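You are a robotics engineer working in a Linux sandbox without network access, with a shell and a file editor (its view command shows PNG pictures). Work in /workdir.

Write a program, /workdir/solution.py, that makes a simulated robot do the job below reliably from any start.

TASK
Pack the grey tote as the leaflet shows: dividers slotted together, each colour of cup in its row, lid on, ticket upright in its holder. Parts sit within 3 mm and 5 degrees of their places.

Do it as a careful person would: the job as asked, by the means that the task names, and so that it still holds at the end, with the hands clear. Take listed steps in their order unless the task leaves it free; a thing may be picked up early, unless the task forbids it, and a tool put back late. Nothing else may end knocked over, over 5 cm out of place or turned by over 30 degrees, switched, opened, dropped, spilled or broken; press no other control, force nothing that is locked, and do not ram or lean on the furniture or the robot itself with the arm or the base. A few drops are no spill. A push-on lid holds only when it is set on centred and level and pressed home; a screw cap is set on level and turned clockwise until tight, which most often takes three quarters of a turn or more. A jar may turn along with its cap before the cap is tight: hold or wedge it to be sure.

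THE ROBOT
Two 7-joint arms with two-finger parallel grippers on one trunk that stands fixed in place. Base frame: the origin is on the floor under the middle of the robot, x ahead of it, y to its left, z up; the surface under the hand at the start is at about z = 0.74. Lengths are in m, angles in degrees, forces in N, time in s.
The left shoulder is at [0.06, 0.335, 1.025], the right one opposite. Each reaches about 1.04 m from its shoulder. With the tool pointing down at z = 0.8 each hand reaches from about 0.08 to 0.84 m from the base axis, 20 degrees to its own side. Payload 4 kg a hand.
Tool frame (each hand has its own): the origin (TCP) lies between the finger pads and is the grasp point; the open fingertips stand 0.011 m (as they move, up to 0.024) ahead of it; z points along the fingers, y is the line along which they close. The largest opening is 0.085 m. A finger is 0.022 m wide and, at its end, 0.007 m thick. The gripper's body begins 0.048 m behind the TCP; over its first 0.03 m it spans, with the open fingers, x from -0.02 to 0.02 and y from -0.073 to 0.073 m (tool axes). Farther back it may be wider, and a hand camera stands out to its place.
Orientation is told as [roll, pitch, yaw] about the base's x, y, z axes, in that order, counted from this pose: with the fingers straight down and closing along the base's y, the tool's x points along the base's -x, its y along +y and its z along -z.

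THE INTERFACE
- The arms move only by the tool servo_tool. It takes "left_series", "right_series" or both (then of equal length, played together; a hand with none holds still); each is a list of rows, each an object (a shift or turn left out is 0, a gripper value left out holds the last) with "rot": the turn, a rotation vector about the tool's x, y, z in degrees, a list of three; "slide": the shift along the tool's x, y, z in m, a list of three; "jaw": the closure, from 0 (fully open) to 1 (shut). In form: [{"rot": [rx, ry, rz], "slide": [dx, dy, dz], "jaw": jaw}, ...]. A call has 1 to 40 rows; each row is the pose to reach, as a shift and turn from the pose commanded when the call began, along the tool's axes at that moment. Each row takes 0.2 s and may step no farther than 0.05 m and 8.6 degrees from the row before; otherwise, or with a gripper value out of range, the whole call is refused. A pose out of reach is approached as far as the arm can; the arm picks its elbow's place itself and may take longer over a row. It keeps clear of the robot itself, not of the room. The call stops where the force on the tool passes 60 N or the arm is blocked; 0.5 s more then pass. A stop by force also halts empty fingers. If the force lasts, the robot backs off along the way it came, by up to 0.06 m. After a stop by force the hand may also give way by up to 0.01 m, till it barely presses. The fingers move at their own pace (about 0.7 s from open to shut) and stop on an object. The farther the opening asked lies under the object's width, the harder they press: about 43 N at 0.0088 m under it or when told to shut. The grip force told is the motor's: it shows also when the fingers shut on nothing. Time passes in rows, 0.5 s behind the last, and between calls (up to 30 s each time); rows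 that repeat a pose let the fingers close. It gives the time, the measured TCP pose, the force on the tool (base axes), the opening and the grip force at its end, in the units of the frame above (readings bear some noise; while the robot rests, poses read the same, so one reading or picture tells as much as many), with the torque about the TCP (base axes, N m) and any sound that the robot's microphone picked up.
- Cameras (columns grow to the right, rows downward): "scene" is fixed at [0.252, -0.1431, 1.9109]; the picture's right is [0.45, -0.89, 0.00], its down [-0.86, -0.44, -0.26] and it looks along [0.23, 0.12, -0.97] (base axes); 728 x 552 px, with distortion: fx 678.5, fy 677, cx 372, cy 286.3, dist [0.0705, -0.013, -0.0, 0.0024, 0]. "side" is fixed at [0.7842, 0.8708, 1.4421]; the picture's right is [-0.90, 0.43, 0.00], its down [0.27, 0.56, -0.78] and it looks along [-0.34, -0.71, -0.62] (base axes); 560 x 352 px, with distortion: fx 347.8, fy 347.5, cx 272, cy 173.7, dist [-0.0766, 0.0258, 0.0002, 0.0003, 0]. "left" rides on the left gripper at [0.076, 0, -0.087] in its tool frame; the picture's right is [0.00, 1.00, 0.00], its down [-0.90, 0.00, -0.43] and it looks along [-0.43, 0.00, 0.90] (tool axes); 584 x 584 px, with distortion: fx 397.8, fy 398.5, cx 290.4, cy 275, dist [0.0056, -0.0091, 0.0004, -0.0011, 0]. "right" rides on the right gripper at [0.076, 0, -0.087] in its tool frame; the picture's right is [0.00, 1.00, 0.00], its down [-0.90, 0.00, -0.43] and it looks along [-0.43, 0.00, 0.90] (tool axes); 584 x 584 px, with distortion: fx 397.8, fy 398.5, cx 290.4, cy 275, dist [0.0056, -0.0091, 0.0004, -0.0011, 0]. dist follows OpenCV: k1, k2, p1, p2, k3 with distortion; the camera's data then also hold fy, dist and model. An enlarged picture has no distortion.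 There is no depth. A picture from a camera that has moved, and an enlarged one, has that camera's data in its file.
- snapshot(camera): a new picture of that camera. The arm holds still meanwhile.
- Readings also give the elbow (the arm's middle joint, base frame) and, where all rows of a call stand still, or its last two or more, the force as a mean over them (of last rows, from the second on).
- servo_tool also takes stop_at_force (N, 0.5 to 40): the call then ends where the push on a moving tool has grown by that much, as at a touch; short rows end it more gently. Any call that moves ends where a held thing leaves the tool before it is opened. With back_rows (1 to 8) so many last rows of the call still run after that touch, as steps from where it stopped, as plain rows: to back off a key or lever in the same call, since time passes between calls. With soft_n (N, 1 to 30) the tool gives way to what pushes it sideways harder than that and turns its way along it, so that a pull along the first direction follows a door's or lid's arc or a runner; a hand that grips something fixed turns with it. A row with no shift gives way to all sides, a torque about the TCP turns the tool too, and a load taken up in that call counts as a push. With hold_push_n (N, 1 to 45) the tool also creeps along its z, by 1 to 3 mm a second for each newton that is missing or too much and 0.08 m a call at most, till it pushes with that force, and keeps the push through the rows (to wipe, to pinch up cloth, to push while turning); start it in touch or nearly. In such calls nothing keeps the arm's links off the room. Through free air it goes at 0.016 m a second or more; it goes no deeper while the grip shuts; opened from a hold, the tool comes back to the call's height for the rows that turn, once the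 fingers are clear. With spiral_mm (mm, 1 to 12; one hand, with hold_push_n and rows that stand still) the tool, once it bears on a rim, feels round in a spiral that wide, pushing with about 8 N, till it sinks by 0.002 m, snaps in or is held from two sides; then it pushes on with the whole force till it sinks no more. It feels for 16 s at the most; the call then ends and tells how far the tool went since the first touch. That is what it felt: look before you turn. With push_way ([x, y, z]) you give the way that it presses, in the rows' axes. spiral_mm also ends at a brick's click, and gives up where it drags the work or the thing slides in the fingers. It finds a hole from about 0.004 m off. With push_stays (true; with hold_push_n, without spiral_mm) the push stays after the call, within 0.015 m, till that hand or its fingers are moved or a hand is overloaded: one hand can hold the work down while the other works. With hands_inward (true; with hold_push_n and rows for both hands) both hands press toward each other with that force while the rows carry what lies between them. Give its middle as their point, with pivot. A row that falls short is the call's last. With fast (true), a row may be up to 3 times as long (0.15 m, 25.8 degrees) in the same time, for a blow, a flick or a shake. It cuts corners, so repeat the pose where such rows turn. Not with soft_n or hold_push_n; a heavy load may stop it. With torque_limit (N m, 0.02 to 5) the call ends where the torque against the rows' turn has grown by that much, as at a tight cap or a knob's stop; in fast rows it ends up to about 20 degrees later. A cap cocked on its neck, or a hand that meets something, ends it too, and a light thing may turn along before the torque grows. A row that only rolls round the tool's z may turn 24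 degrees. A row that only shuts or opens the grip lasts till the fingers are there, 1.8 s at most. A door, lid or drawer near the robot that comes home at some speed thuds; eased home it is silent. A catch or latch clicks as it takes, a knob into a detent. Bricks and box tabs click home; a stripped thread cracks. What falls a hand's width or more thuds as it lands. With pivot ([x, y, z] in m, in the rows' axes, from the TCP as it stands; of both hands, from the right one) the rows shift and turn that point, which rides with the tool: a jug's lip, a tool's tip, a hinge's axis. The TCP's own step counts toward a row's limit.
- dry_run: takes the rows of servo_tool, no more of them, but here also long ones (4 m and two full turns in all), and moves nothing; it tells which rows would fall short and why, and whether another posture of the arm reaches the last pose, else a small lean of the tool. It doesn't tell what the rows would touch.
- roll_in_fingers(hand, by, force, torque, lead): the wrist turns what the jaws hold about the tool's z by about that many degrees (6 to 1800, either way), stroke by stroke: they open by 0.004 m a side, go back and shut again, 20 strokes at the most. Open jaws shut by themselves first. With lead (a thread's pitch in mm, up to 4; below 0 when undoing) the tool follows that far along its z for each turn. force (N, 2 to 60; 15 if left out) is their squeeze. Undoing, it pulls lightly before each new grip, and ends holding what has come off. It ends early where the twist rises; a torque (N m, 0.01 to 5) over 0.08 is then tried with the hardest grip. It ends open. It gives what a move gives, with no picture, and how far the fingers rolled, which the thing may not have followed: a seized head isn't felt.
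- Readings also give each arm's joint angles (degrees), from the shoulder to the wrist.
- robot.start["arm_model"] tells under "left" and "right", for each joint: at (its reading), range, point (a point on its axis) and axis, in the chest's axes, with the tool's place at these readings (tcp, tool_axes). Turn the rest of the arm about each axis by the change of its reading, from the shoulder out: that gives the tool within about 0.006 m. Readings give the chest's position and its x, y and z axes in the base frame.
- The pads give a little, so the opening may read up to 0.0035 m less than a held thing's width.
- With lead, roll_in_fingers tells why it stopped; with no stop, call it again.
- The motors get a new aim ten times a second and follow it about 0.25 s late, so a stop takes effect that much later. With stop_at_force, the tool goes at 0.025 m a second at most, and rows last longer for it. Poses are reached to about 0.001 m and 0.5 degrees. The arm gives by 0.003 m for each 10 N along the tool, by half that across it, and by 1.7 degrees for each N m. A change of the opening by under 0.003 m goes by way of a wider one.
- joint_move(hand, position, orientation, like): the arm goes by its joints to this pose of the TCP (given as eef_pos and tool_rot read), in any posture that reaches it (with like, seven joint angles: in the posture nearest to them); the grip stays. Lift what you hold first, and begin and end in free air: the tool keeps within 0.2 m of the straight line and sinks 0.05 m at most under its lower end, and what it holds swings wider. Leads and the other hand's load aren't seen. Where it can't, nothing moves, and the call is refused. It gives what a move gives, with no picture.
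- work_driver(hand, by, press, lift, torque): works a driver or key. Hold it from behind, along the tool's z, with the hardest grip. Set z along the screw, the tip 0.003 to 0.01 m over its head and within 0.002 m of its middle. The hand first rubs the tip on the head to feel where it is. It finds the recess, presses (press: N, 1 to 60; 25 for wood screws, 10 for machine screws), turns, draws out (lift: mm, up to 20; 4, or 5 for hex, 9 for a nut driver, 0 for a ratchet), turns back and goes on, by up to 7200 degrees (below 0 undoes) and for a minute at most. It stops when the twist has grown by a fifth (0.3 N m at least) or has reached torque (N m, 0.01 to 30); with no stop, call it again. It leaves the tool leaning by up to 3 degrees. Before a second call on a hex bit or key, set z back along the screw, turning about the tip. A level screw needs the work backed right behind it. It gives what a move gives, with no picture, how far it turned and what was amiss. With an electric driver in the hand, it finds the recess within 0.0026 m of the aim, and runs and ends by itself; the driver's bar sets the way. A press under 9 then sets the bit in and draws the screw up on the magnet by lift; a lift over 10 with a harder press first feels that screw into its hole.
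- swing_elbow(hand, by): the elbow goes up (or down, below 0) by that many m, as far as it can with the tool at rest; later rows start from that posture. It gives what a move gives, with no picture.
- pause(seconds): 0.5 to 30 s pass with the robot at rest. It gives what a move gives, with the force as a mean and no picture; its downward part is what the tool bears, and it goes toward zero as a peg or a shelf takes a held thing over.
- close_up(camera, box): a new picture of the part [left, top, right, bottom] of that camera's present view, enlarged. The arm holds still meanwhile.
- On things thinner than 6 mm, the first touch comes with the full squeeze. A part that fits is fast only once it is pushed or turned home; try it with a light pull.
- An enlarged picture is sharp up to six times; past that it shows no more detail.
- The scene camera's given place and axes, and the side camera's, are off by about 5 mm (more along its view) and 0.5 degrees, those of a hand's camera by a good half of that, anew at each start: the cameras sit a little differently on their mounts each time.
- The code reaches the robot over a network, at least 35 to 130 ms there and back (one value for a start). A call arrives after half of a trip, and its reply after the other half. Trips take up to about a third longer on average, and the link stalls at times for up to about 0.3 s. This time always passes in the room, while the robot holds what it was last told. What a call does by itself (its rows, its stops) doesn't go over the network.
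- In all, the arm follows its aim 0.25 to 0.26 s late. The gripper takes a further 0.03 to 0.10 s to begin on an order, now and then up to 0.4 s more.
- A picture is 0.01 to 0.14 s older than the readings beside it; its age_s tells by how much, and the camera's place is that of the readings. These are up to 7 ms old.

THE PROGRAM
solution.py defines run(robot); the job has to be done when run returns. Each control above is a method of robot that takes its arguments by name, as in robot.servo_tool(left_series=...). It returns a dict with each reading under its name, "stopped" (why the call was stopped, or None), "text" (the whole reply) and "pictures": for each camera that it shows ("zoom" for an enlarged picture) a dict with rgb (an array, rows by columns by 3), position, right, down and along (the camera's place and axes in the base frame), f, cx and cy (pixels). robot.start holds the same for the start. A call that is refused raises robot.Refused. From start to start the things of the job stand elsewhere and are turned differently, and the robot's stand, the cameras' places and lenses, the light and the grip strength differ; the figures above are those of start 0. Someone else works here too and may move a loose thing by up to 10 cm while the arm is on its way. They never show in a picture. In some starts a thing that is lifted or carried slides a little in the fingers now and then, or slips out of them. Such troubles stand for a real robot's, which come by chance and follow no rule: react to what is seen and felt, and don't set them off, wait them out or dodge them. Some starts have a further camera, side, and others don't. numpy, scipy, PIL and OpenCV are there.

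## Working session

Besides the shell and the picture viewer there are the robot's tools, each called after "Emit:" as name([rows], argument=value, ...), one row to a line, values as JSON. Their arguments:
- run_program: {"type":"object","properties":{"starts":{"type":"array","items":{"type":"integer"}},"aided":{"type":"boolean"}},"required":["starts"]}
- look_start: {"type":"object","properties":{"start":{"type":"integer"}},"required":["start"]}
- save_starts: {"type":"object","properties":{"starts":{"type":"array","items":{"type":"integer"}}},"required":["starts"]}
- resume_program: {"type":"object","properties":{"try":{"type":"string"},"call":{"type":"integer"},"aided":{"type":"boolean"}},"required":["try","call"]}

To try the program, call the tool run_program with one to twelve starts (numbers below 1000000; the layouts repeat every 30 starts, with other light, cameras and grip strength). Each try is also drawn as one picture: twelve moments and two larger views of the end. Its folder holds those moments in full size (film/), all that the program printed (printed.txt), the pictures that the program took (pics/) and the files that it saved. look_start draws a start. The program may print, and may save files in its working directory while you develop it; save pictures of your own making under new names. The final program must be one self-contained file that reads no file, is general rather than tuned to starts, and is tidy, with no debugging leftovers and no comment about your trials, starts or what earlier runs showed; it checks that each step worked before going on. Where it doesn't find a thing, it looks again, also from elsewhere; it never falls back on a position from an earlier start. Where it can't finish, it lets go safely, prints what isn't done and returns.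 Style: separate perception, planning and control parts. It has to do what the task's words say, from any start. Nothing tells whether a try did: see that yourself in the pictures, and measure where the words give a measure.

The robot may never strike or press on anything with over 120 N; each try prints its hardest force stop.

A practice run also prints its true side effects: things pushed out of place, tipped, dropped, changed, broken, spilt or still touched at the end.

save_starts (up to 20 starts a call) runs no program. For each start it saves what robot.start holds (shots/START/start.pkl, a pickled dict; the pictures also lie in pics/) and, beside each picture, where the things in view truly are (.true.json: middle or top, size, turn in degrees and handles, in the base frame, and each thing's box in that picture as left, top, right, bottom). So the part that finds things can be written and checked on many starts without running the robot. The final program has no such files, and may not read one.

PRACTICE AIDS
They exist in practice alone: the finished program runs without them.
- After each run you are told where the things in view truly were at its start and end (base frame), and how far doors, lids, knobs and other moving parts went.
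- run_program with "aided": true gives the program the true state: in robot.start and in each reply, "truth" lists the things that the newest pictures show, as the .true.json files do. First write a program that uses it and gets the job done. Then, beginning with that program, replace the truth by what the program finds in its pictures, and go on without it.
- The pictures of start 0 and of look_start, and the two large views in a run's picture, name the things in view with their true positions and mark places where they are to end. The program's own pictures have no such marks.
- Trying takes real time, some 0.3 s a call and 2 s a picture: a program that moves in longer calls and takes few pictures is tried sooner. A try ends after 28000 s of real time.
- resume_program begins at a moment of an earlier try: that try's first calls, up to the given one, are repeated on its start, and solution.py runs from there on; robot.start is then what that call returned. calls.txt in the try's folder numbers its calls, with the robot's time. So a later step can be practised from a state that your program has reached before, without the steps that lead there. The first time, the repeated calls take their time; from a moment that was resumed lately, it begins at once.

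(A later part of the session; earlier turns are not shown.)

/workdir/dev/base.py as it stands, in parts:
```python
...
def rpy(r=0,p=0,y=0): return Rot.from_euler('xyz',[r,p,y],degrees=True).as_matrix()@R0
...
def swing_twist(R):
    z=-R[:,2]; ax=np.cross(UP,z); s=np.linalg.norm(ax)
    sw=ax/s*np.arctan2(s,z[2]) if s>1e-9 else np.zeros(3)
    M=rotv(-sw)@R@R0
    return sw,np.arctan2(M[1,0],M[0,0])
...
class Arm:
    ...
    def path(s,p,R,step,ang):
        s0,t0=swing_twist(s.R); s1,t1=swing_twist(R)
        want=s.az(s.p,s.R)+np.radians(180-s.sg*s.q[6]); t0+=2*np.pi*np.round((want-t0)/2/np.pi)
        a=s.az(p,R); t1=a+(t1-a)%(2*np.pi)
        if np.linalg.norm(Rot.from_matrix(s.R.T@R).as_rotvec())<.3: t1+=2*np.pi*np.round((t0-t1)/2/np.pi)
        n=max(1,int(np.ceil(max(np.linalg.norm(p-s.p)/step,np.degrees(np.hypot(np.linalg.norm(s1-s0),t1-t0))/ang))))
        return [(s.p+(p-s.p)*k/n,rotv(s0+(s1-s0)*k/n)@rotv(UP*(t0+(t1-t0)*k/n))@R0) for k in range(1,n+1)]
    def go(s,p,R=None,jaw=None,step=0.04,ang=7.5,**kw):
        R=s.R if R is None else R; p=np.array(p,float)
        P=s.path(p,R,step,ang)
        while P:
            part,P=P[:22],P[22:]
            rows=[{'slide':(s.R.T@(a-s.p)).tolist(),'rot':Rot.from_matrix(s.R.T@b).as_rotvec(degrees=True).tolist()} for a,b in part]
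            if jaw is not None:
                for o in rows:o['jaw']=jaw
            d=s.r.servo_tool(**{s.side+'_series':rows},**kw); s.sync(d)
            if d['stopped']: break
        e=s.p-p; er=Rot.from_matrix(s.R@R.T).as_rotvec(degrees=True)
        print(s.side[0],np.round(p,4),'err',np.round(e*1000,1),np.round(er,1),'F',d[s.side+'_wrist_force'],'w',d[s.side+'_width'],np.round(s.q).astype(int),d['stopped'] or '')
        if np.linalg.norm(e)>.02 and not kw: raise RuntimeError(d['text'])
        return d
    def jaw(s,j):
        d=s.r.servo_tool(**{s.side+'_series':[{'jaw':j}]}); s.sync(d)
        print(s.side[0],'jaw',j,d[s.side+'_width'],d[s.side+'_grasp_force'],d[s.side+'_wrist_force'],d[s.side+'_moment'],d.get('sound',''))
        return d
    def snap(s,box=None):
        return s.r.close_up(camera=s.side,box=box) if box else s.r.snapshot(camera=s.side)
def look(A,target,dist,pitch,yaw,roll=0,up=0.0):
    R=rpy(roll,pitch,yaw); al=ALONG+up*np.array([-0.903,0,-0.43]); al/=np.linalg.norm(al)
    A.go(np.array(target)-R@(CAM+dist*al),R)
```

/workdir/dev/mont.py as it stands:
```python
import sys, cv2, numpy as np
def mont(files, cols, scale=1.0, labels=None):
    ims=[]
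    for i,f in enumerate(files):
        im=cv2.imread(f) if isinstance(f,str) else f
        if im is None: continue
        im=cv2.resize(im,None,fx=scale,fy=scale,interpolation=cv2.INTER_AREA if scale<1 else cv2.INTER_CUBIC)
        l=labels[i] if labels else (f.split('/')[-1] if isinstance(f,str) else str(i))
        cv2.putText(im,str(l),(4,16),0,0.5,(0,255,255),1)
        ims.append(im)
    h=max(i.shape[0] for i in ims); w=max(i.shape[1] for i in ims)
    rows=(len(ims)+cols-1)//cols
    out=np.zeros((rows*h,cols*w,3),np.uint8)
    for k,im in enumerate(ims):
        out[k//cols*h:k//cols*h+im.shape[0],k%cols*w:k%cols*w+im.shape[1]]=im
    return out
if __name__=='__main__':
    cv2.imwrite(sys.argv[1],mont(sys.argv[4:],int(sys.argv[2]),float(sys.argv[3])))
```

Emit:
run_program(starts=[0], aided=true)

```text
start 0: the program ran to its end; ended at 94 s after 59 calls; force stops 0; side effects: none; picture: runs/005_start0/film.png
truly, at the start (base frame, m): grey tote middle [0.485, 0.059, 0.769], turned 96.0 degrees; long divider middle [0.467, 0.365, 0.766], turned -90.0 degrees; long divider middle [0.493, 0.365, 0.766], turned -90.0 degrees; short divider middle [0.388, 0.403, 0.766], turned -90.0 degrees; short divider middle [0.414, 0.403, 0.766], turned -90.0 degrees; short divider middle [0.44, 0.365, 0.766], turned -90.0 degrees; white tasting cup middle [0.552, -0.121, 0.763], turned -129.0 degrees; white tasting cup middle [0.507, -0.217, 0.771], turned 5.0 degrees; white tasting cup middle [0.575, -0.385, 0.771], turned 126.0 degrees; white tasting cup middle [0.856, -0.349, 0.763], turned 29.0 degrees; green tasting cup middle [0.369, -0.372, 0.763], turned -11.0 degrees; green tasting cup middle [0.404, -0.179, 0.771], turned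 -128.0 degrees; green tasting cup middle [0.697, -0.125, 0.763], turned -164.0 degrees; green tasting cup middle [0.499, -0.386, 0.771], turned 173.0 degrees; blue tasting cup middle [0.577, -0.218, 0.771], turned 44.0 degrees; blue tasting cup middle [0.66, -0.495, 0.763], turned -99.0 degrees
truly, at the end (base frame, m): grey tote middle [0.483, 0.059, 0.769], turned 96.0 degrees; long divider middle [0.451, 0.055, 0.762], turned -84.0 degrees; long divider middle [0.493, 0.365, 0.766], turned -90.0 degrees; short divider middle [0.387, 0.403, 0.766], turned -90.0 degrees; short divider middle [0.413, 0.403, 0.766], turned -90.0 degrees; short divider middle [0.48, 0.058, 0.762], turned 6.0 degrees; white tasting cup middle [0.552, -0.121, 0.763], turned -129.0 degrees; white tasting cup middle [0.507, -0.217, 0.771], turned 5.0 degrees; white tasting cup middle [0.575, -0.385, 0.771], turned 126.0 degrees; white tasting cup middle [0.856, -0.349, 0.763], turned 29.0 degrees; green tasting cup middle [0.369, -0.372, 0.763], turned -11.0 degrees; green tasting cup middle [0.404, -0.179, 0.771], turned -128.0 degrees; green tasting cup middle [0.697, -0.125, 0.763], turned -164.0 degrees; green tasting cup middle [0.499, -0.386, 0.771], turned 173.0 degrees; blue tasting cup middle [0.577, -0.218, 0.771], turned 44.0 degrees; blue tasting cup middle [0.66, -0.495, 0.763], turned -99.0 degrees
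mmanded pose now lies on the row's line, as far along as the tool got
l jaw 0.8 0.0169 0.1 [0.4, 0.2, -0.3] [0.01, -0.01, 0.02] 
l [0.4522 0.0555 0.95  ] err [ 0.9 -0.4 -0.3] [0.1 0.2 0.4] F [-0.9, 0.1, -0.3] w 0.0169 [ 26  29 -13  87   7  65  43] 
l [0.44  0.365 0.87 ] err [ 1.3 -0.2  0. ] [-0.1  0.2 -0.1] F [-0.4, -0.3, 0.1] w 0.0169 [-14  24 -12 113   7  43  89] 
l [0.44  0.365 0.85 ] err [ 0.1 -0.1  0.6] [ 0.   0.  -0.1] F [-0.3, -0.4, -0.2] w 0.0169 [-12  26  -9 115   6  40  89] 
l [0.44  0.365 0.791] err [-0.8 -0.3 -1.1] [ 0.   0.1 -0.1] F [0.1, -0.2, 0.2] w 0.0169 [-11  34  -8 118   9  29  87] 
l jaw 1 0.0026 37.2 [0.4, 0.2, 0.2] [0.0, -0.02, -0.03] 
l [0.44  0.365 0.9  ] err [-0.7  0.2  0.4] [ 0.1 -0.2  0.2] F [0.0, 0.5, 0.4] w 0.0026 [-14  21 -11 111   5  48  90] 
l [0.45 0.15 0.98] err [ 0.3 -0.5 -0.7] [ 0.1 -0.  -0.2] F [-0.1, -0.3, -0.3] w 0.0026 [ 26  20   2  95  -1  65 -24] 
r [ 0.45   -0.0988  1.0514] err [ 0.6 -0.3  0.5] [ 0.1  0.1 -0.2] F [-0.2, -0.2, 0.6] w 0.085 [-32  29 -34 110 -58  63 -53] 
l [0.45 0.15 0.98] err [-0.3  1.   0.1] [ 0.  -0.1  0.5] F [-0.1, 0.2, -0.1] w 0.0026 [ 12  21 -17  94   7  66  59] 
r [ 0.42 -0.3   1.  ] err [-0.5  0.6 -1.1] [ 0.  -0.2 -0. ] F [0.0, 0.3, -0.6] w 0.085 [-37  17 -54 103  15  67  69] 
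l [0.481  0.0585 0.86  ] err [-0.1 -0.4  1.2] [-0.   0.2 -0.4] F [0.1, 0.0, 0.6] w 0.0026 [ 37  37   8  91  -6  53 -33] 
l [0.481  0.0585 0.85  ] err [ 0.3  0.  -1.4] [-0.   0.2  0. ] F [0.7, -0.5, 0.1] w 0.0026 [ 37  38   8  92  -6  51 -34] 
l [0.481  0.0585 0.85  ] err [ 0.3 -0.4  0.5] [-0.2 -0.4 -0. ] F [0.8, -0.5, -0.1] w 0.0026 [ 38  37   8  92  -6  50 -34] 
l [0.481  0.0585 0.78  ] err [-0.4 -0.6 11.2] [-0.   0.1  0.1] F [-0.1, -0.1, 0.9] w 0.0026 [ 37  43   7  94  -7  43 -33] stopped in row 15 (left hand): the force on the tool changed by as much as was asked; the commanded pose now lies on the row's line, as far along as the tool got
l jaw 0.8 0.0167 0.1 [0.5, -0.2, 0.1] [0.0, 0.01, -0.02] 
l [0.481  0.0585 0.95  ] err [ 0.6 -0.7 -0.3] [0. 0. 0.] F [0.6, -0.3, -0.4] w 0.0167 [ 38  31   8  84  -4  66 -35] 
l [0.45 0.15 0.98] err [-0.3  0.4  0. ] [ 0.3 -0.2 -0. ] F [-0.6, -0.5, 0.2] w 0.0167 [ 15  21 -14  94   6  66  60] 
r [ 0.45   -0.0988  1.0514] err [0.  0.8 0.2] [-0.1 -0.   0.1] F [-0.2, 0.2, 0.0] w 0.085 [-31  28 -33 110 -58  64 -53] 
l jaw 0.8 0.0167 0.0 [-0.1, -0.6, 0.3] [0.0, -0.01, 0.03] 
l jaw 0.35 0.0561 0.0 [-0.7, 0.2, 0.1] [0.01, -0.02, 0.0] 
l jaw 0 0.0848 0.0 [-0.1, 0.3, -0.1] [0.0, 0.01, -0.02]
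```

```bash
cd /workdir; P=runs/005_start0/pics; ls $P | grep png | tr '\n' ' '; head -8 runs/005_start0/printed.txt | cut -c1-150; grep -n "0.78 " runs/005_start0/printed.txt | cut -c1-150; grep -A3 "time_s" runs/005_start0/printed.txt | head; grep -iv "^l \|^r \|^left_\|^right_\|chest" runs/005_start0/printed.txt;  python3 - <<'E'
import sys; sys.path.insert(0,'dev')
from util import *
fs=sorted(glob.glob('runs/005_start0/pics/*zoom.png'))
cv2.imwrite('v/a.png',mont(fs,3,1.0))
E
```

```text
000_left.png 000_right.png 000_scene.png 000_side.png 007_left.png 014_left.png 018_right.png 019_zoom.png 028_left.png 033_left.png 042_left.png 046_zoom.png 048_zoom.png 056_left.png 061_left.png 067_zoom.png 069_zoom.png 071_zoom.png 072_right.png r [ 0.4  -0.35  1.  ] err [-0.5  0.2  0.5] [ 0.2 -0.  -0.1] F [-0.2, -0.1, 0.2] w 0.085 [-49  14 -55 106  12  66  80] 
l [0.467 0.365 0.87 ] err [ 0.1 -0.3 -0.3] [ 0.1 -0.1  0.2] F [0.4, 0.9, -0.4] w 0.0167 [ -8  26  -5 109   3  45  92] 
l [0.467 0.365 0.87 ] err [-0.1 -0.6 -0.2] [ 0.2 -0.   0. ] F [-0.2, 0.1, -0.5] w 0.0167 [ -8  26  -5 109   3  45  92] 
l [0.467 0.365 0.87 ] err [-0.4  0.6 -0.1] [-0.3  0.1 -0.1] F [-0.5, -1.1, 0.4] w 0.0167 [ -9  27  -5 108   3  45  93] 
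l [0.467 0.365 0.87 ] err [ 0.5 -0.4  0.2] [-0.2  0.1 -0.1] F [0.0, 0.2, 0.4] w 0.0167 [ -9  27  -5 108   3  45  92] 
l [0.467 0.365 0.791] err [0.2 0.  0. ] [-0.  -0.1 -0.1] F [0.4, -0.7, 0.6] w 0.0167 [ -8  36  -4 113   4  32  91] 
l [0.467 0.365 0.791] err [ 0.2  0.  -0.2] [-0.  -0.2 -0.1] F [0.1, 0.9, -0.4] w 0.0167 [ -8  36  -4 113   4  32  91] 
l jaw 1 0.0029 38.0 [0.8, -0.2, -0.4] [0.02, 0.01, -0.02] 
37:l [0.4522 0.0555 0.78  ] err [ 0.  -0.3 10.3] [ 0.4 -0.5 -0. ] F [0.5, -0.1, 1.8] w 0.0029 [29 42 -9 99 10 40 40] stopped in row 15 (left hand): th
73:l [0.481  0.0585 0.78  ] err [-0.4 -0.6 11.2] [-0.   0.1  0.1] F [-0.1, -0.1, 0.9] w 0.0026 [ 37  43   7  94  -7  43 -33] stopped in row 15 (left h
time_s: 25.5
left_eef_pos: [0.4497, 0.1508, 0.9805]
left_tool_rot: [0.5, -0.1, 179.8]
left_wrist_force: [0.7, 0.1, -0.3]
--
time_s: 40.2
left_eef_pos: [0.4522, 0.0552, 0.7903]
left_tool_rot: [-0.5, -0.3, 96.0]
left_wrist_force: [0.5, -0.1, 1.8]
time_s: 25.5
time_s: 40.2
left joints allow a turn about the tool's z of: [180.0, -280.0]
stopped in row 15 (left hand): the force on the tool changed by as much as was asked; the commanded pose now lies on the row's line, as far along as the tool got
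```

View /workdir/v/a.png

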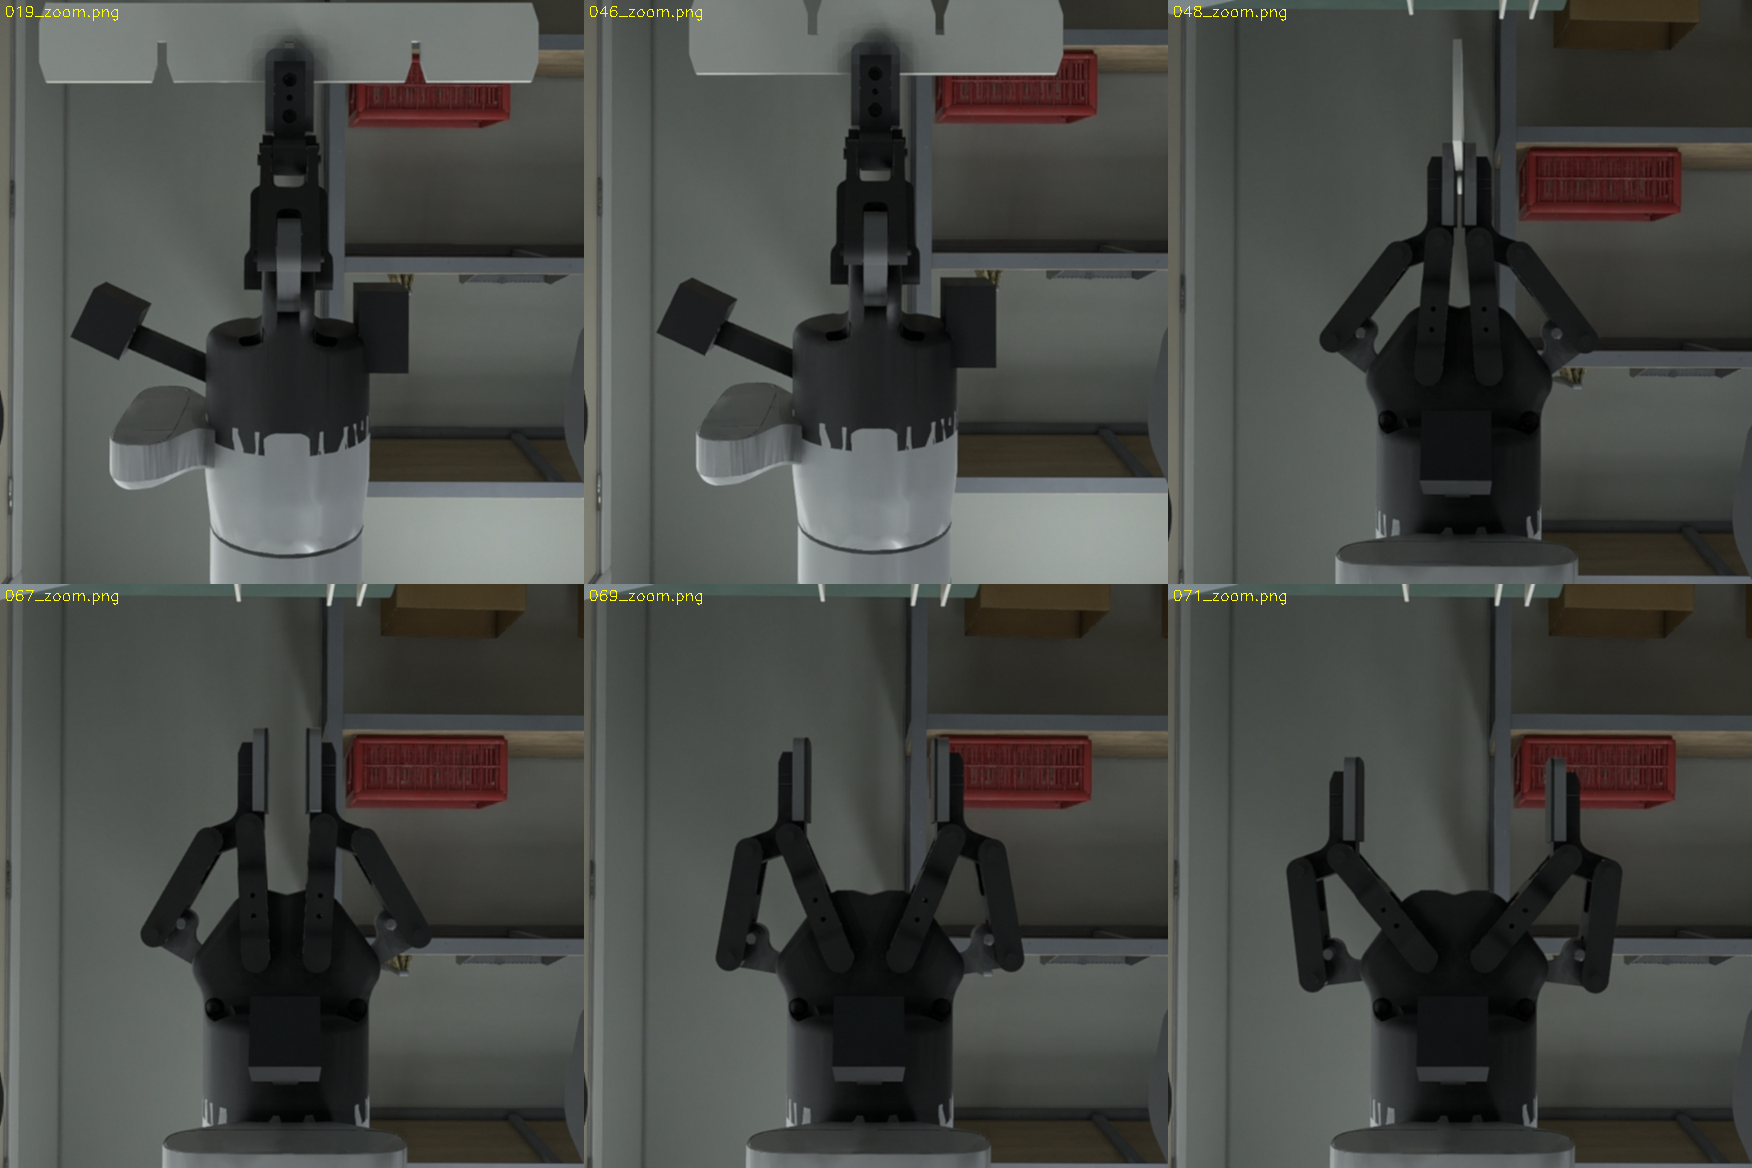

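```bash
cd /workdir; cat dev/base.py > solution.py; cat >> solution.py <<'E'
def run(robot):
    L=Arm(robot,'left'); R=Arm(robot,'right')
    L.go([0.4,0.35,1.0],rpy(0,0,90))
    c=np.array([0.552,-0.121,0.786])
    look(R,c,0.17,25,-90); R.snap([200,185,380,365])
    for lean,depth in ((0,0.009),(20,0.008),(30,0.007)):
        M=rpy(0,lean,-180)
        tip=c+M[:,1]*0.021-UP*depth
        p=tip-M[:,2]*0.024
        R.go(p+UP*0.06,M,jaw=0.82); R.go(p+UP*0.02); R.go(p,M,step=0.01); R.snap()
        R.jaw(1); R.go(p+UP*0.05,M,step=0.02); R.snap()
        q=np.array([0.48,-0.15,0.95])
        R.go(q,M)
        look(L,q+[0,-0.02,-0.03],0.22,-64.5,-90); L.snap([170,155,410,395])
        R.go(p+UP*0.02,M); R.go(p-UP*0.003,M,step=0.004,stop_at_force=4); R.jaw(0.82); R.go(p+UP*0.06,M)
        L.go([0.4,0.25,1.0],rpy(0,0,180))
        print([(t['centre'],t['tilt']) for t in R.snap()['truth'] if 'white' in t['name']])
    R.go([0.4,-0.35,1.0],rpy(0,0,-90))
    L.go([0.62,0.42,0.90],rpy(0,10,110)); L.snap(); L.go([0.6,0.38,0.88],rpy(0,0,180)); L.snap()
    look(L,[0.68,0.42,0.75],0.25,-40,60); L.snap()
    look(L,[0.39,0.255,0.78],0.2,25,90); L.snap([170,155,410,395])
    look(L,[0.39,0.255,0.78],0.2,-25,180); L.snap([170,155,410,395])
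E
```

```text
(no output)
```

Emit:
run_program(starts=[0], aided=true)

```text
start 0: the program crashed; ended at 15 s after 11 calls; force stops 0; side effects: none; picture: runs/006_start0/film.png
truly, at the start (base frame, m): grey tote middle [0.485, 0.059, 0.769], turned 96.0 degrees; long divider middle [0.467, 0.365, 0.766], turned -90.0 degrees; long divider middle [0.493, 0.365, 0.766], turned -90.0 degrees; short divider middle [0.388, 0.403, 0.766], turned -90.0 degrees; short divider middle [0.414, 0.403, 0.766], turned -90.0 degrees; short divider middle [0.44, 0.365, 0.766], turned -90.0 degrees; white tasting cup middle [0.552, -0.121, 0.763], turned -129.0 degrees; white tasting cup middle [0.507, -0.217, 0.771], turned 5.0 degrees; white tasting cup middle [0.575, -0.385, 0.771], turned 126.0 degrees; white tasting cup middle [0.856, -0.349, 0.763], turned 29.0 degrees; green tasting cup middle [0.369, -0.372, 0.763], turned -11.0 degrees; green tasting cup middle [0.404, -0.179, 0.771], turned -128.0 degrees; green tasting cup middle [0.697, -0.125, 0.763], turned -164.0 degrees; green tasting cup middle [0.499, -0.386, 0.771], turned 173.0 degrees; blue tasting cup middle [0.577, -0.218, 0.771], turned 44.0 degrees; blue tasting cup middle [0.66, -0.495, 0.763], turned -99.0 degrees
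truly, at the end (base frame, m): grey tote middle [0.485, 0.059, 0.769], turned 96.0 degrees; long divider middle [0.467, 0.365, 0.766], turned -90.0 degrees; long divider middle [0.493, 0.365, 0.766], turned -90.0 degrees; short divider middle [0.388, 0.403, 0.766], turned -90.0 degrees; short divider middle [0.414, 0.403, 0.766], turned -90.0 degrees; short divider middle [0.44, 0.365, 0.766], turned -90.0 degrees; white tasting cup middle [0.547, -0.15, 0.763], turned -129.0 degrees; white tasting cup middle [0.507, -0.217, 0.771], turned 5.0 degrees; white tasting cup middle [0.575, -0.385, 0.771], turned 126.0 degrees; white tasting cup middle [0.856, -0.349, 0.763], turned 29.0 degrees; green tasting cup middle [0.369, -0.372, 0.763], turned -11.0 degrees; green tasting cup middle [0.404, -0.179, 0.771], turned -128.0 degrees; green tasting cup middle [0.697, -0.125, 0.763], turned -164.0 degrees; green tasting cup middle [0.499, -0.386, 0.771], turned 173.0 degrees; blue tasting cup middle [0.577, -0.218, 0.771], turned 44.0 degrees; blue tasting cup middle [0.66, -0.495, 0.763], turned -99.0 degrees
l [0.4  0.35 1.  ] err [-0.3  0.5  0. ] [-0.2 -0.3  0.1] F [0.4, 0.0, 0.7] w 0.0852 [-11   8  -8 107   1  65  92] 
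r [ 0.552  -0.1517  0.845 ] err [ 0.  -0.7 -0.7] [-0.1  0.1  0. ] F [0.0, -0.2, 0.2] w 0.085 [-21  50 -46  94  13  43  70] 
r [ 0.552 -0.142  0.861] err [-0.8  0.5  1. ] [ 0.3 -0.2 -0.3] F [0.1, -0.3, -0.3] w 0.0154 [ 18  40  -5  85   3  55 -24] 
r [ 0.552 -0.142  0.821] err [ 0.4  0.  -0.6] [0.  0.1 0.2] F [0.6, 0.1, 0.3] w 0.0154 [ 18  43  -4  87   4  50 -24] 
r [ 0.552 -0.142  0.801] err [-0.3 -1.4  0.3] [-0.4  0.1 -0.1] F [-0.9, 0.4, 0.3] w 0.0154 [ 18  45  -4  88   4  48 -24] 
r jaw 1 0.0068 42.1 [1.1, 1.1, 1.9] [0.16, -0.06, -0.04] 
r [ 0.552 -0.142  0.851] err [ 0.   0.5 -0.7] [-0.   0.1  0.2] F [-0.7, 0.0, 0.2] w 0.0002 [ 18  41  -4  85   4  54 -24] 
r [ 0.48 -0.15  0.95] err [ 72.2   9.6 -96. ] [ 0.1 -0.2  0.2] F [0.0, 0.5, 2.1] w 0.0002 [ 18  40  -4  86   4  54 -24] stopped in row 2 (right hand): the held thing left the tool; the commanded pose is now the measured one
Traceback (most recent call last):
  File "solution.py", line 61, in run
    R.go(q,M)
    ~~~~^^^^^
  File "solution.py", line 38, in go
    if np.linalg.norm(e)>.02 and not kw: raise RuntimeError(d['text'])
                                         ^^^^^^^^^^^^^^^^^^^^^^^^^^^^^
RuntimeError: time_s: 15.0
left_eef_pos: [0.3999, 0.3502, 1.0004]
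left_tool_rot: [-0.3, 0.1, 89.9]
left_wrist_force: [0.1, -0.7, 0.4]
left_moment: [-0.03, -0.01, 0.03]
left_width: 0.0852
left_grasp_force: 0.1
left_joint angles: [-11.2, 7.7, -8.5, 107.3, 1.2, 64.8, 92.3]
left_elbow: [0.1122, 0.3468, 1.4413]
right_eef_pos: [0.5522, -0.1404, 0.854]
right_tool_rot: [-0.1, 0.2, -179.8]
right_wrist_force: [0.0, 0.5, 2.1]
right_moment: [-0.05, 0.04, 0.01]
right_width: 0.0002
right_grasp_force: 35.2
right_joint angles: [18.2, 40.3, -4.5, 85.5, 3.5, 54.1, -23.5]
right_elbow: [0.3198, -0.2495, 1.3479]
right joints allow a turn about the tool's z of: [200.0, -240.0]
chest position: [-0.0004, 0.0003, 1.0249]
chest axes: [[1.0, 0.0, 0.0002], [0.0, 1.0, -0.0001], [-0.0002, 0.0001, 1.0]]
stopped in row 2 (right hand): the held thing left the tool; the commanded pose is now the measured one
```

```bash
cd /workdir; P=runs/006_start0/pics; python3 dev/mont.py v/a.png 3 0.9 $(ls $P/*.png | grep -v 000_)
```

```text
(no output)
```

View /workdir/v/a.png

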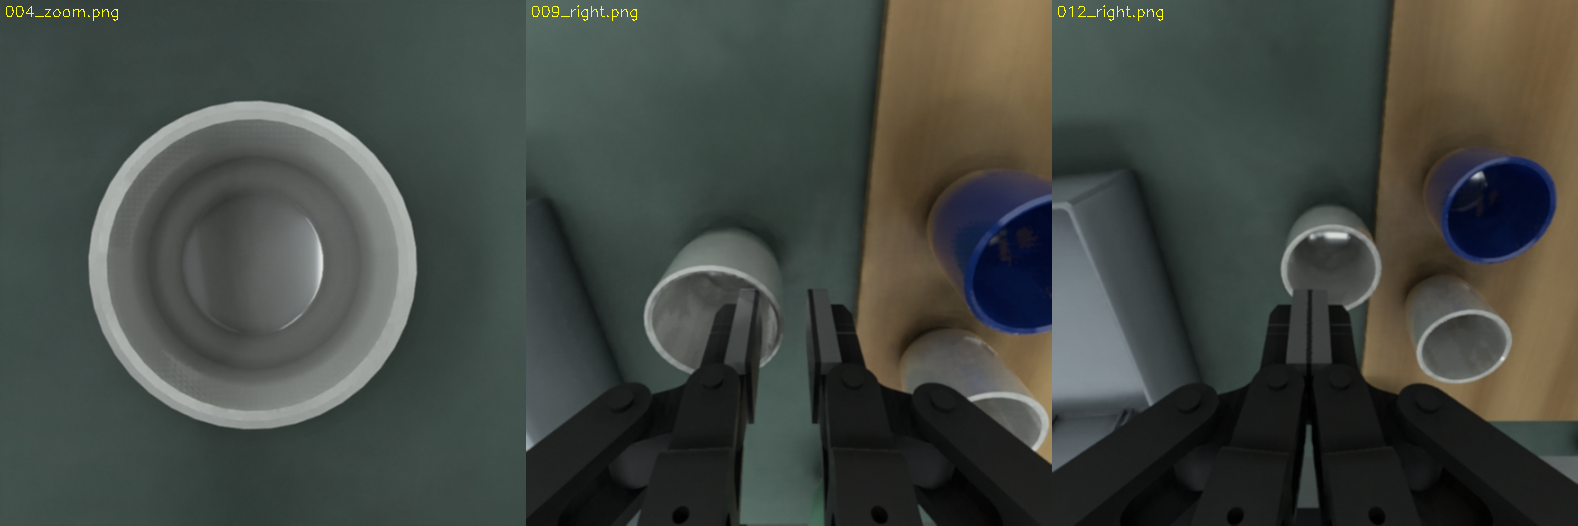

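```bash
cd /workdir; cat dev/base.py > solution.py; cat >> solution.py <<'E'
def run(robot):
    L=Arm(robot,'left'); R=Arm(robot,'right')
    L.go([0.4,0.35,1.0],rpy(0,0,90))
    c=np.array([0.552,-0.121,0.786])
    def cup():
        T=[t for t in R.snap()['truth'] if 'white' in t['name']]
        t=min(T,key=lambda t:np.linalg.norm(np.array(t['centre'])[:2]-c[:2])); print('   CUP',t['centre'],t['tilt'],t['yaw']); return t
    for kind,lean,depth,j in (('out',0,0.009,0.54),('out',20,0.008,0.54),('in',0,0.015,0.6),('rim',0,0.02,1),('rim',0,0.014,1),('rim',0,0.014,0.96),('rim',0,0.009,0.96),('rim',20,0.012,0.96),('rim',20,0.012,1)):
        print('=====',kind,lean,depth,j)
        M=rpy(0,lean,-180)
        tip=c+M[:,1]*(0.021 if kind=='rim' else 0)-UP*depth
        p=tip-M[:,2]*(0.021 if kind=='out' else 0.024)
        j0={'rim':0.82,'out':0.35,'in':0.98}[kind]
        R.go(p+UP*0.06,M,jaw=j0); R.go(p+UP*0.025); R.go(p,M,step=0.01)
        R.jaw(j); R.go(p+UP*0.012,M,step=0.004); cup(); R.go(p+UP*0.012,M,step=0.004)
        R.go(p+UP*0.012+[0.02,0,0],M,step=0.04); R.go(p+UP*0.012,M,step=0.04); cup()
        R.go(p,M,step=0.004); R.jaw(j0); R.go(p+UP*0.06,M)
        t=cup(); c=np.array([*t['centre'][:2],0.786])
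        if t['tilt']>20: break
    R.go([0.4,-0.35,1.0],rpy(0,0,-90))
    L.go([0.62,0.42,0.90],rpy(0,10,110)); L.snap(); L.go([0.6,0.38,0.88],rpy(0,0,180)); L.snap()
    look(L,[0.68,0.42,0.75],0.25,-40,60); L.snap()
    look(L,[0.39,0.255,0.78],0.2,25,90); L.snap([170,155,410,395])
    look(L,[0.39,0.255,0.78],0.2,-25,180); L.snap([170,155,410,395])
E
sed -i 's/if np.linalg.norm(e)>.02 and not kw: raise/if np.linalg.norm(e)>.03 and not kw: raise/' solution.py
```

```text
(no output)
```

Emit:
run_program(starts=[0], aided=true)

```text
start 0: the program ran to its end; ended at 130 s after 139 calls; force stops 0; side effects: none; picture: runs/007_start0/film.png
truly, at the start (base frame, m): grey tote middle [0.485, 0.059, 0.769], turned 96.0 degrees; long divider middle [0.467, 0.365, 0.766], turned -90.0 degrees; long divider middle [0.493, 0.365, 0.766], turned -90.0 degrees; short divider middle [0.388, 0.403, 0.766], turned -90.0 degrees; short divider middle [0.414, 0.403, 0.766], turned -90.0 degrees; short divider middle [0.44, 0.365, 0.766], turned -90.0 degrees; white tasting cup middle [0.552, -0.121, 0.763], turned -129.0 degrees; white tasting cup middle [0.507, -0.217, 0.771], turned 5.0 degrees; white tasting cup middle [0.575, -0.385, 0.771], turned 126.0 degrees; white tasting cup middle [0.856, -0.349, 0.763], turned 29.0 degrees; green tasting cup middle [0.369, -0.372, 0.763], turned -11.0 degrees; green tasting cup middle [0.404, -0.179, 0.771], turned -128.0 degrees; green tasting cup middle [0.697, -0.125, 0.763], turned -164.0 degrees; green tasting cup middle [0.499, -0.386, 0.771], turned 173.0 degrees; blue tasting cup middle [0.577, -0.218, 0.771], turned 44.0 degrees; blue tasting cup middle [0.66, -0.495, 0.763], turned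 -99.0 degrees
truly, at the end (base frame, m): grey tote middle [0.485, 0.059, 0.769], turned 96.0 degrees; long divider middle [0.467, 0.365, 0.766], turned -90.0 degrees; long divider middle [0.493, 0.365, 0.766], turned -90.0 degrees; short divider middle [0.388, 0.403, 0.766], turned -90.0 degrees; short divider middle [0.414, 0.403, 0.766], turned -90.0 degrees; short divider middle [0.44, 0.365, 0.766], turned -90.0 degrees; white tasting cup middle [0.548, -0.143, 0.763], turned -135.0 degrees; white tasting cup middle [0.507, -0.217, 0.771], turned 5.0 degrees; white tasting cup middle [0.575, -0.385, 0.771], turned 126.0 degrees; white tasting cup middle [0.856, -0.349, 0.763], turned 29.0 degrees; green tasting cup middle [0.369, -0.372, 0.763], turned -11.0 degrees; green tasting cup middle [0.404, -0.179, 0.771], turned -128.0 degrees; green tasting cup middle [0.697, -0.125, 0.763], turned -164.0 degrees; green tasting cup middle [0.499, -0.386, 0.771], turned 173.0 degrees; blue tasting cup middle [0.577, -0.218, 0.771], turned 44.0 degrees; blue tasting cup middle [0.66, -0.495, 0.763], turned -99.0 degrees
.0075 [ 24  36   0 112  29  16 -51] 
   CUP [0.549, -0.141, 0.776] 2 -133.0
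r [ 0.5428 -0.158   0.7966] err [0.7 0.6 0.4] [-0.3 -0.  -0. ] F [-1.3, -0.7, 2.0] w 0.0075 [ 26  38   2 112  30  14 -52] 
r jaw 0.82 0.015 0.1 [-0.7, -0.5, -0.1] [-0.01, -0.01, 0.0] 
r [ 0.5428 -0.158   0.8566] err [-1.  -0.5 -0.2] [ 0.2 -0.1  0.1] F [0.4, -0.1, -0.2] w 0.015 [ 20  30  -6 110  28  24 -49] 
   CUP [0.55, -0.14, 0.763] 0 -137.0
===== rim 20 0.012 1
r [ 0.5418 -0.161   0.8566] err [ 0.2  0.5 -0.9] [ 0.2 -0.  -0. ] F [-0.2, 0.2, -0.3] w 0.015 [ 20  30  -6 110  28  24 -48] 
r [ 0.5418 -0.161   0.8216] err [-0.9 -0.5  1.1] [-0.5  0.1 -0.1] F [-0.5, -0.3, -1.4] w 0.015 [ 23  34  -2 112  30  19 -52] 
r [ 0.5418 -0.161   0.7966] err [ 1.3 -0.2 -0.3] [0.1 0.  0.2] F [0.5, 1.1, 0.1] w 0.015 [ 24  37   1 113  31  14 -53] 
r jaw 1 0.007 42.8 [-0.7, 0.3, 1.3] [0.03, 0.04, 0.03] 
r [ 0.5418 -0.161   0.8086] err [ 0.2 -0.8 -1. ] [ 0.1  0.1 -0.3] F [-1.3, 0.3, -0.7] w 0.007 [ 24  36   0 112  31  16 -52] 
   CUP [0.548, -0.143, 0.774] 1 -135.0
r [ 0.5418 -0.161   0.8086] err [ 0.6 -0.5  0.3] [-0.2 -0.1  0. ] F [-0.3, -0.5, 0.2] w 0.007 [ 24  36   0 112  31  16 -53] 
r [ 0.5618 -0.161   0.8086] err [-0.1  1.1 -0.2] [-0.2 -0.   0.1] F [1.1, 0.1, -0.2] w 0.007 [ 22  37  -2 109  30  18 -50] 
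r [ 0.5418 -0.161   0.8086] err [-0.1  0.1 -0.5] [ 0.2 -0.   0.1] F [-0.6, 0.1, -0.3] w 0.007 [ 24  36   0 112  30  15 -52] 
   CUP [0.548, -0.142, 0.774] 1 -135.0
r [ 0.5418 -0.161   0.7966] err [-0.2  0.1  0.7] [ 0.  -0.2  0.1] F [0.9, -0.4, -0.1] w 0.007 [ 26  37   2 113  31  13 -53] 
r jaw 0.82 0.0145 0.0 [0.0, -0.4, 0.9] [0.03, 0.01, 0.05] 
r [ 0.5418 -0.161   0.8566] err [-0.6 -0.5  0.7] [ 0.3  0.2 -0.4] F [-0.2, 0.0, 0.2] w 0.0145 [ 20  30  -5 110  27  24 -48] 
   CUP [0.548, -0.143, 0.763] 0 -135.0
r [ 0.4  -0.35  1.  ] err [ 1.3  0.4 -0.5] [-0.1 -0.1  0.2] F [0.4, -0.6, 0.6] w 0.0145 [-42  12 -46 106  10  66  83] 
l [0.62 0.42 0.9 ] err [ 0.   0.7 -1. ] [ 0.2  0.4 -0.1] F [0.9, -1.1, 0.2] w 0.0852 [-17  42  -5  74  -7  64  87] 
l [0.6  0.38 0.88] err [ 1.  -0.7  0.6] [-0.2 -0.3  0.3] F [-0.5, -0.4, 0.9] w 0.0852 [  5  40  18  81 -14  61  16] 
l [0.6234 0.3219 0.836 ] err [-1.3  0.1 -0.9] [ 0.2  0.1 -0.1] F [0.0, 0.7, -0.2] w 0.0852 [32 47 18 96 44 40 65] 
l [0.39   0.2855 0.869 ] err [ 0.8  0.4 -0.3] [ 0.3 -0.3 -0.1] F [0.1, 1.0, -0.2] w 0.0852 [-37  27 -29 122 -18  40 115] 
l [0.4386 0.255  0.8606] err [-0.2 -0.1  0.6] [-0.1 -0.   0. ] F [-0.3, 0.1, -0.6] w 0.0852 [13 41  8 90 -8 75 -2]
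```

```bash
cd /workdir; grep -E "=====|CUP|jaw|stopped" runs/007_start0/printed.txt | cut -c1-130; P=runs/007_start0/pics; python3 dev/mont.py v/a.png 3 0.9 $(ls $P/*.png | tail -5)
```

```text
===== out 0 0.009 0.54
r jaw 0.54 0.0452 20.6 [-0.3, -0.2, -0.2] [-0.02, 0.0, 0.02] 
   CUP [0.553, -0.121, 0.775] 1 -129.0
   CUP [0.553, -0.12, 0.776] 1 -129.0
r jaw 0.35 0.0552 0.0 [0.3, 0.7, 0.1] [-0.01, 0.01, 0.02] 
   CUP [0.553, -0.121, 0.763] 0 -129.0
===== out 20 0.008 0.54
r jaw 0.54 0.0452 21.0 [-0.4, 0.1, 0.6] [0.01, -0.01, -0.01] 
   CUP [0.554, -0.121, 0.775] 0 -130.0
   CUP [0.553, -0.121, 0.775] 0 -131.0
r jaw 0.35 0.0561 0.0 [-0.3, 0.2, -0.3] [-0.01, -0.01, 0.01] 
   CUP [0.554, -0.122, 0.763] 0 -132.0
===== in 0 0.015 0.6
r jaw 0.6 0.0367 0.0 [-0.7, 0.0, 1.2] [0.01, 0.01, -0.01] 
   CUP [0.552, -0.122, 0.777] 5 -131.0
   CUP [0.552, -0.121, 0.778] 4 -130.0
r jaw 0.98 0.0011 0.0 [0.3, 0.7, -0.5] [0.0, -0.01, -0.01] 
   CUP [0.55, -0.122, 0.763] 0 -131.0
===== rim 0 0.02 1
r jaw 1 0.0063 42.2 [-0.2, 0.5, 1.6] [0.11, -0.01, 0.02] 
   CUP [0.551, -0.126, 0.772] 4 -133.0
   CUP [0.55, -0.126, 0.774] 4 -132.0
r jaw 0.82 0.0149 0.1 [-0.4, -0.5, 0.3] [-0.05, 0.0, -0.01] 
   CUP [0.55, -0.126, 0.763] 0 -133.0
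===== rim 0 0.014 1
r jaw 1 0.0066 41.4 [-0.7, 1.4, 2.1] [0.18, -0.01, 0.0] 
   CUP [0.55, -0.13, 0.773] 3 -134.0
   CUP [0.55, -0.13, 0.774] 3 -134.0
r jaw 0.82 0.0147 0.0 [0.0, 0.9, 0.9] [0.01, -0.01, 0.01] 
   CUP [0.55, -0.13, 0.763] 0 -134.0
===== rim 0 0.014 0.96
r jaw 0.96 0.0064 40.9 [-0.1, 0.0, 3.1] [0.14, 0.0, 0.03] 
   CUP [0.55, -0.134, 0.772] 3 -134.0
   CUP [0.55, -0.133, 0.776] 3 -134.0
r jaw 0.82 0.015 0.0 [0.3, -0.2, -0.4] [0.03, 0.0, -0.02] 
   CUP [0.551, -0.134, 0.763] 0 -134.0
===== rim 0 0.009 0.96
r jaw 0.96 0.0062 41.3 [-0.7, 0.8, 1.2] [0.05, -0.02, 0.01] 
   CUP [0.552, -0.137, 0.774] 3 -134.0
   CUP [0.551, -0.137, 0.774] 2 -134.0
r jaw 0.82 0.0146 0.0 [0.4, -0.7, -0.1] [0.02, -0.02, -0.04] 
   CUP [0.551, -0.137, 0.763] 0 -134.0
===== rim 20 0.012 0.96
r jaw 0.96 0.0075 36.7 [0.0, 0.7, 0.3] [0.03, 0.01, 0.01] 
   CUP [0.549, -0.14, 0.775] 2 -133.0
   CUP [0.549, -0.141, 0.776] 2 -133.0
r jaw 0.82 0.015 0.1 [-0.7, -0.5, -0.1] [-0.01, -0.01, 0.0] 
   CUP [0.55, -0.14, 0.763] 0 -137.0
===== rim 20 0.012 1
r jaw 1 0.007 42.8 [-0.7, 0.3, 1.3] [0.03, 0.04, 0.03] 
   CUP [0.548, -0.143, 0.774] 1 -135.0
   CUP [0.548, -0.142, 0.774] 1 -135.0
r jaw 0.82 0.0145 0.0 [0.0, -0.4, 0.9] [0.03, 0.01, 0.05] 
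   CUP [0.548, -0.143, 0.763] 0 -135.0
```

View /workdir/v/a.png

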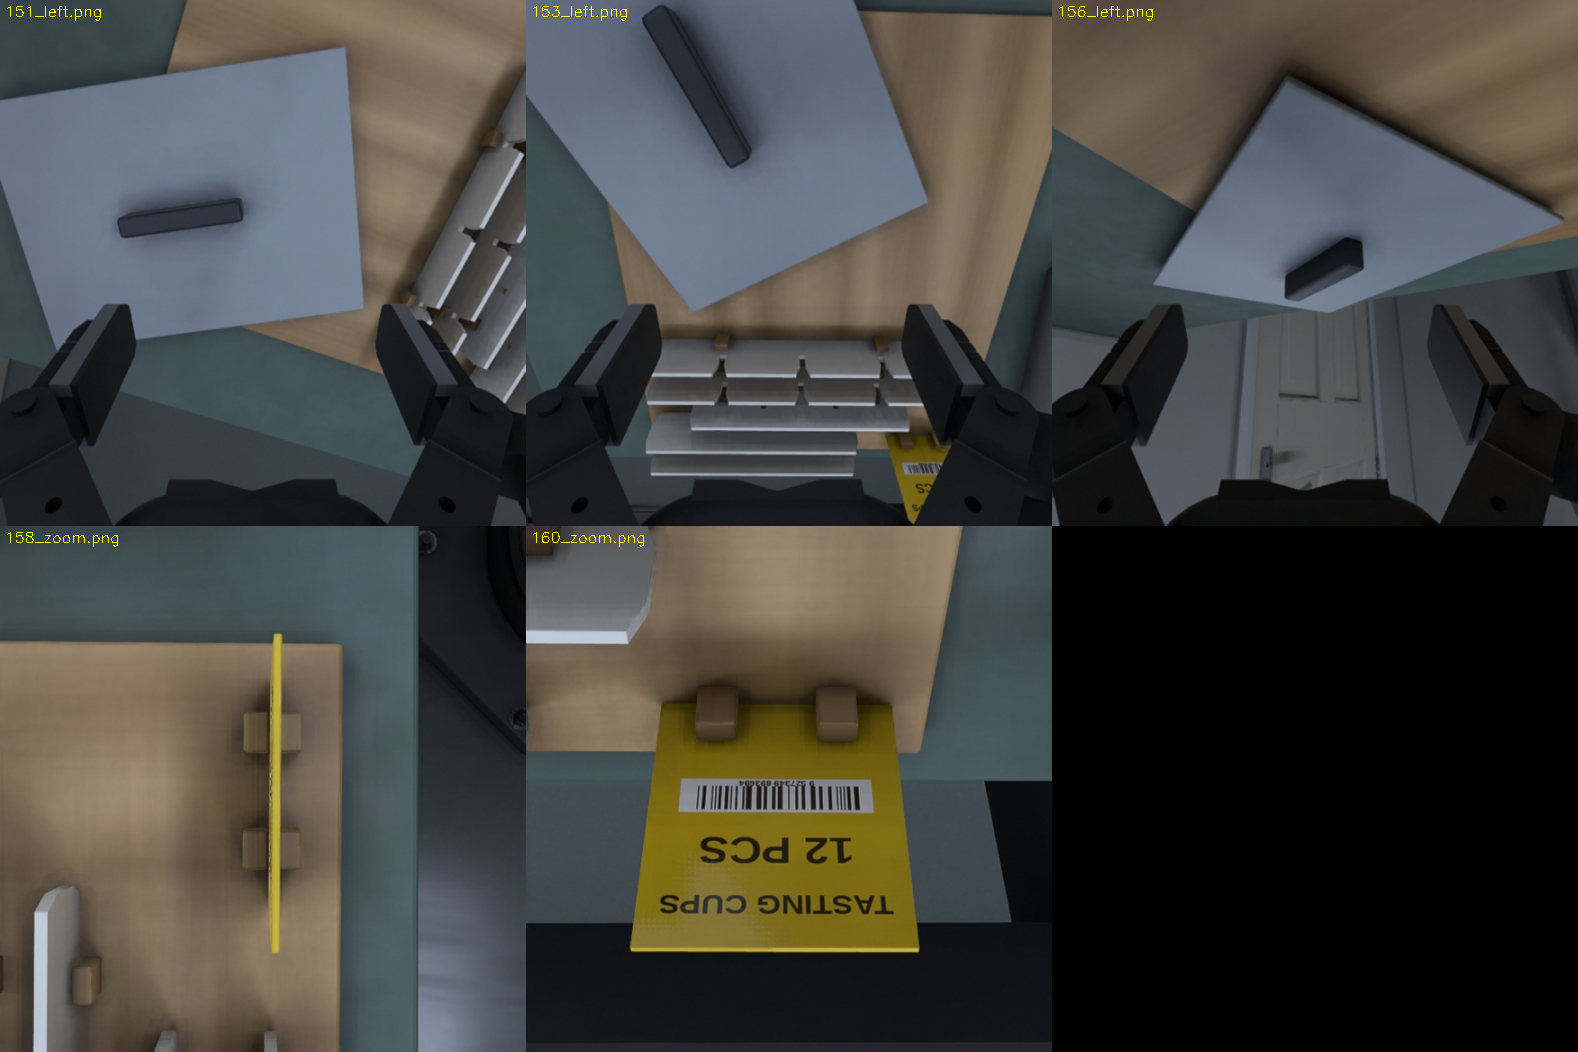

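```bash
cd /workdir; cat dev/base.py > solution.py; cat >> solution.py <<'E'
def run(robot):
    L=Arm(robot,'left'); R=Arm(robot,'right')
    L.go([0.35,0.40,1.0],rpy(0,0,90)); R.go([0.35,-0.4,1.0],rpy(0,0,-90))
    def truth(): return robot.snapshot(camera='scene')['truth']
    T=robot.start['truth']
    def rel(A,name,ref):
        Ts=[t for t in robot.snapshot(camera=A.side)['truth'] if name in t['name']]
        if not Ts: print('   REL none'); return
        t=min(Ts,key=lambda t:np.linalg.norm(np.array(t['centre'])-A.p))
        print('   REL',name,np.round(A.R.T@(np.array(t['centre'])-A.p)*1000),t['tilt'],round((t['yaw']-np.degrees(swing_twist(A.R)[1])+90)%180-90),A.last[A.side+'_width'],A.last['time_s'],(A.last['stopped'] or '')[:60])
    def carry(A,name,p,M,home):
        A.go(p+UP*0.1,M,step=0.02,torque_limit=5); rel(A,name,p)
        for k in range(6):
            if A.last[A.side+'_width']<0.001: return
            A.go(home+[0.1*(k%2),0,0],rpy(0,0,A.sg*(90+60*(k%2))),torque_limit=5); rel(A,name,p)
        A.go(p+UP*0.1,M); A.go(p,M,step=0.005,stop_at_force=8)
    for name in ('long div','short div'):
        t=max([t for t in T if name in t['name']],key=lambda t:t['centre'][0])
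        p=np.array([*t['centre'][:2],0.791]); M=rpy(0,0,t['yaw']+180)
        L.go(p+UP*0.08,M,jaw=0.8); rel(L,name,p); L.go(p,M,step=0.02); L.jaw(1)
        carry(L,name,p,M,np.array([0.5,0.2,0.9]))
        L.jaw(0.8); L.go(L.p+UP*0.1)
    L.go([0.35,0.40,1.0],rpy(0,0,90))
    cs=[t for t in T if 'cup' in t['name'] and t['tilt']<5]
    cs.sort(key=lambda t:np.linalg.norm(np.array(t['centre'])[:2]-[0.55,-0.3]))
    for t in cs[:3]:
        M=rpy(0,0,-180); p=np.array(t['centre'])+UP*(0.023-0.009+0.021)
        R.go(p+UP*0.08,M,jaw=0.35); rel(R,t['name'],p); R.go(p,M,step=0.02,stop_at_force=8); R.jaw(0.56)
        if R.last['right_width']>0.043: carry(R,t['name'],p,M,np.array([0.5,-0.25,0.88]))
        R.jaw(0.35); R.go(R.p+UP*0.1)
E
sed -i 's/if np.linalg.norm(e)>.02 and not kw: raise/if np.linalg.norm(e)>.3 and not kw: raise/; s/^        print(s.side\[0\],np.round(p,4)/        if d["stopped"] and "as much as" not in d["stopped"]: print(s.side[0],np.round(p,4)/; s/^        print(s.side\[0\],.jaw./        if 0: print(s.side[0],"jaw"/' solution.py
```

```text
(no output)
```

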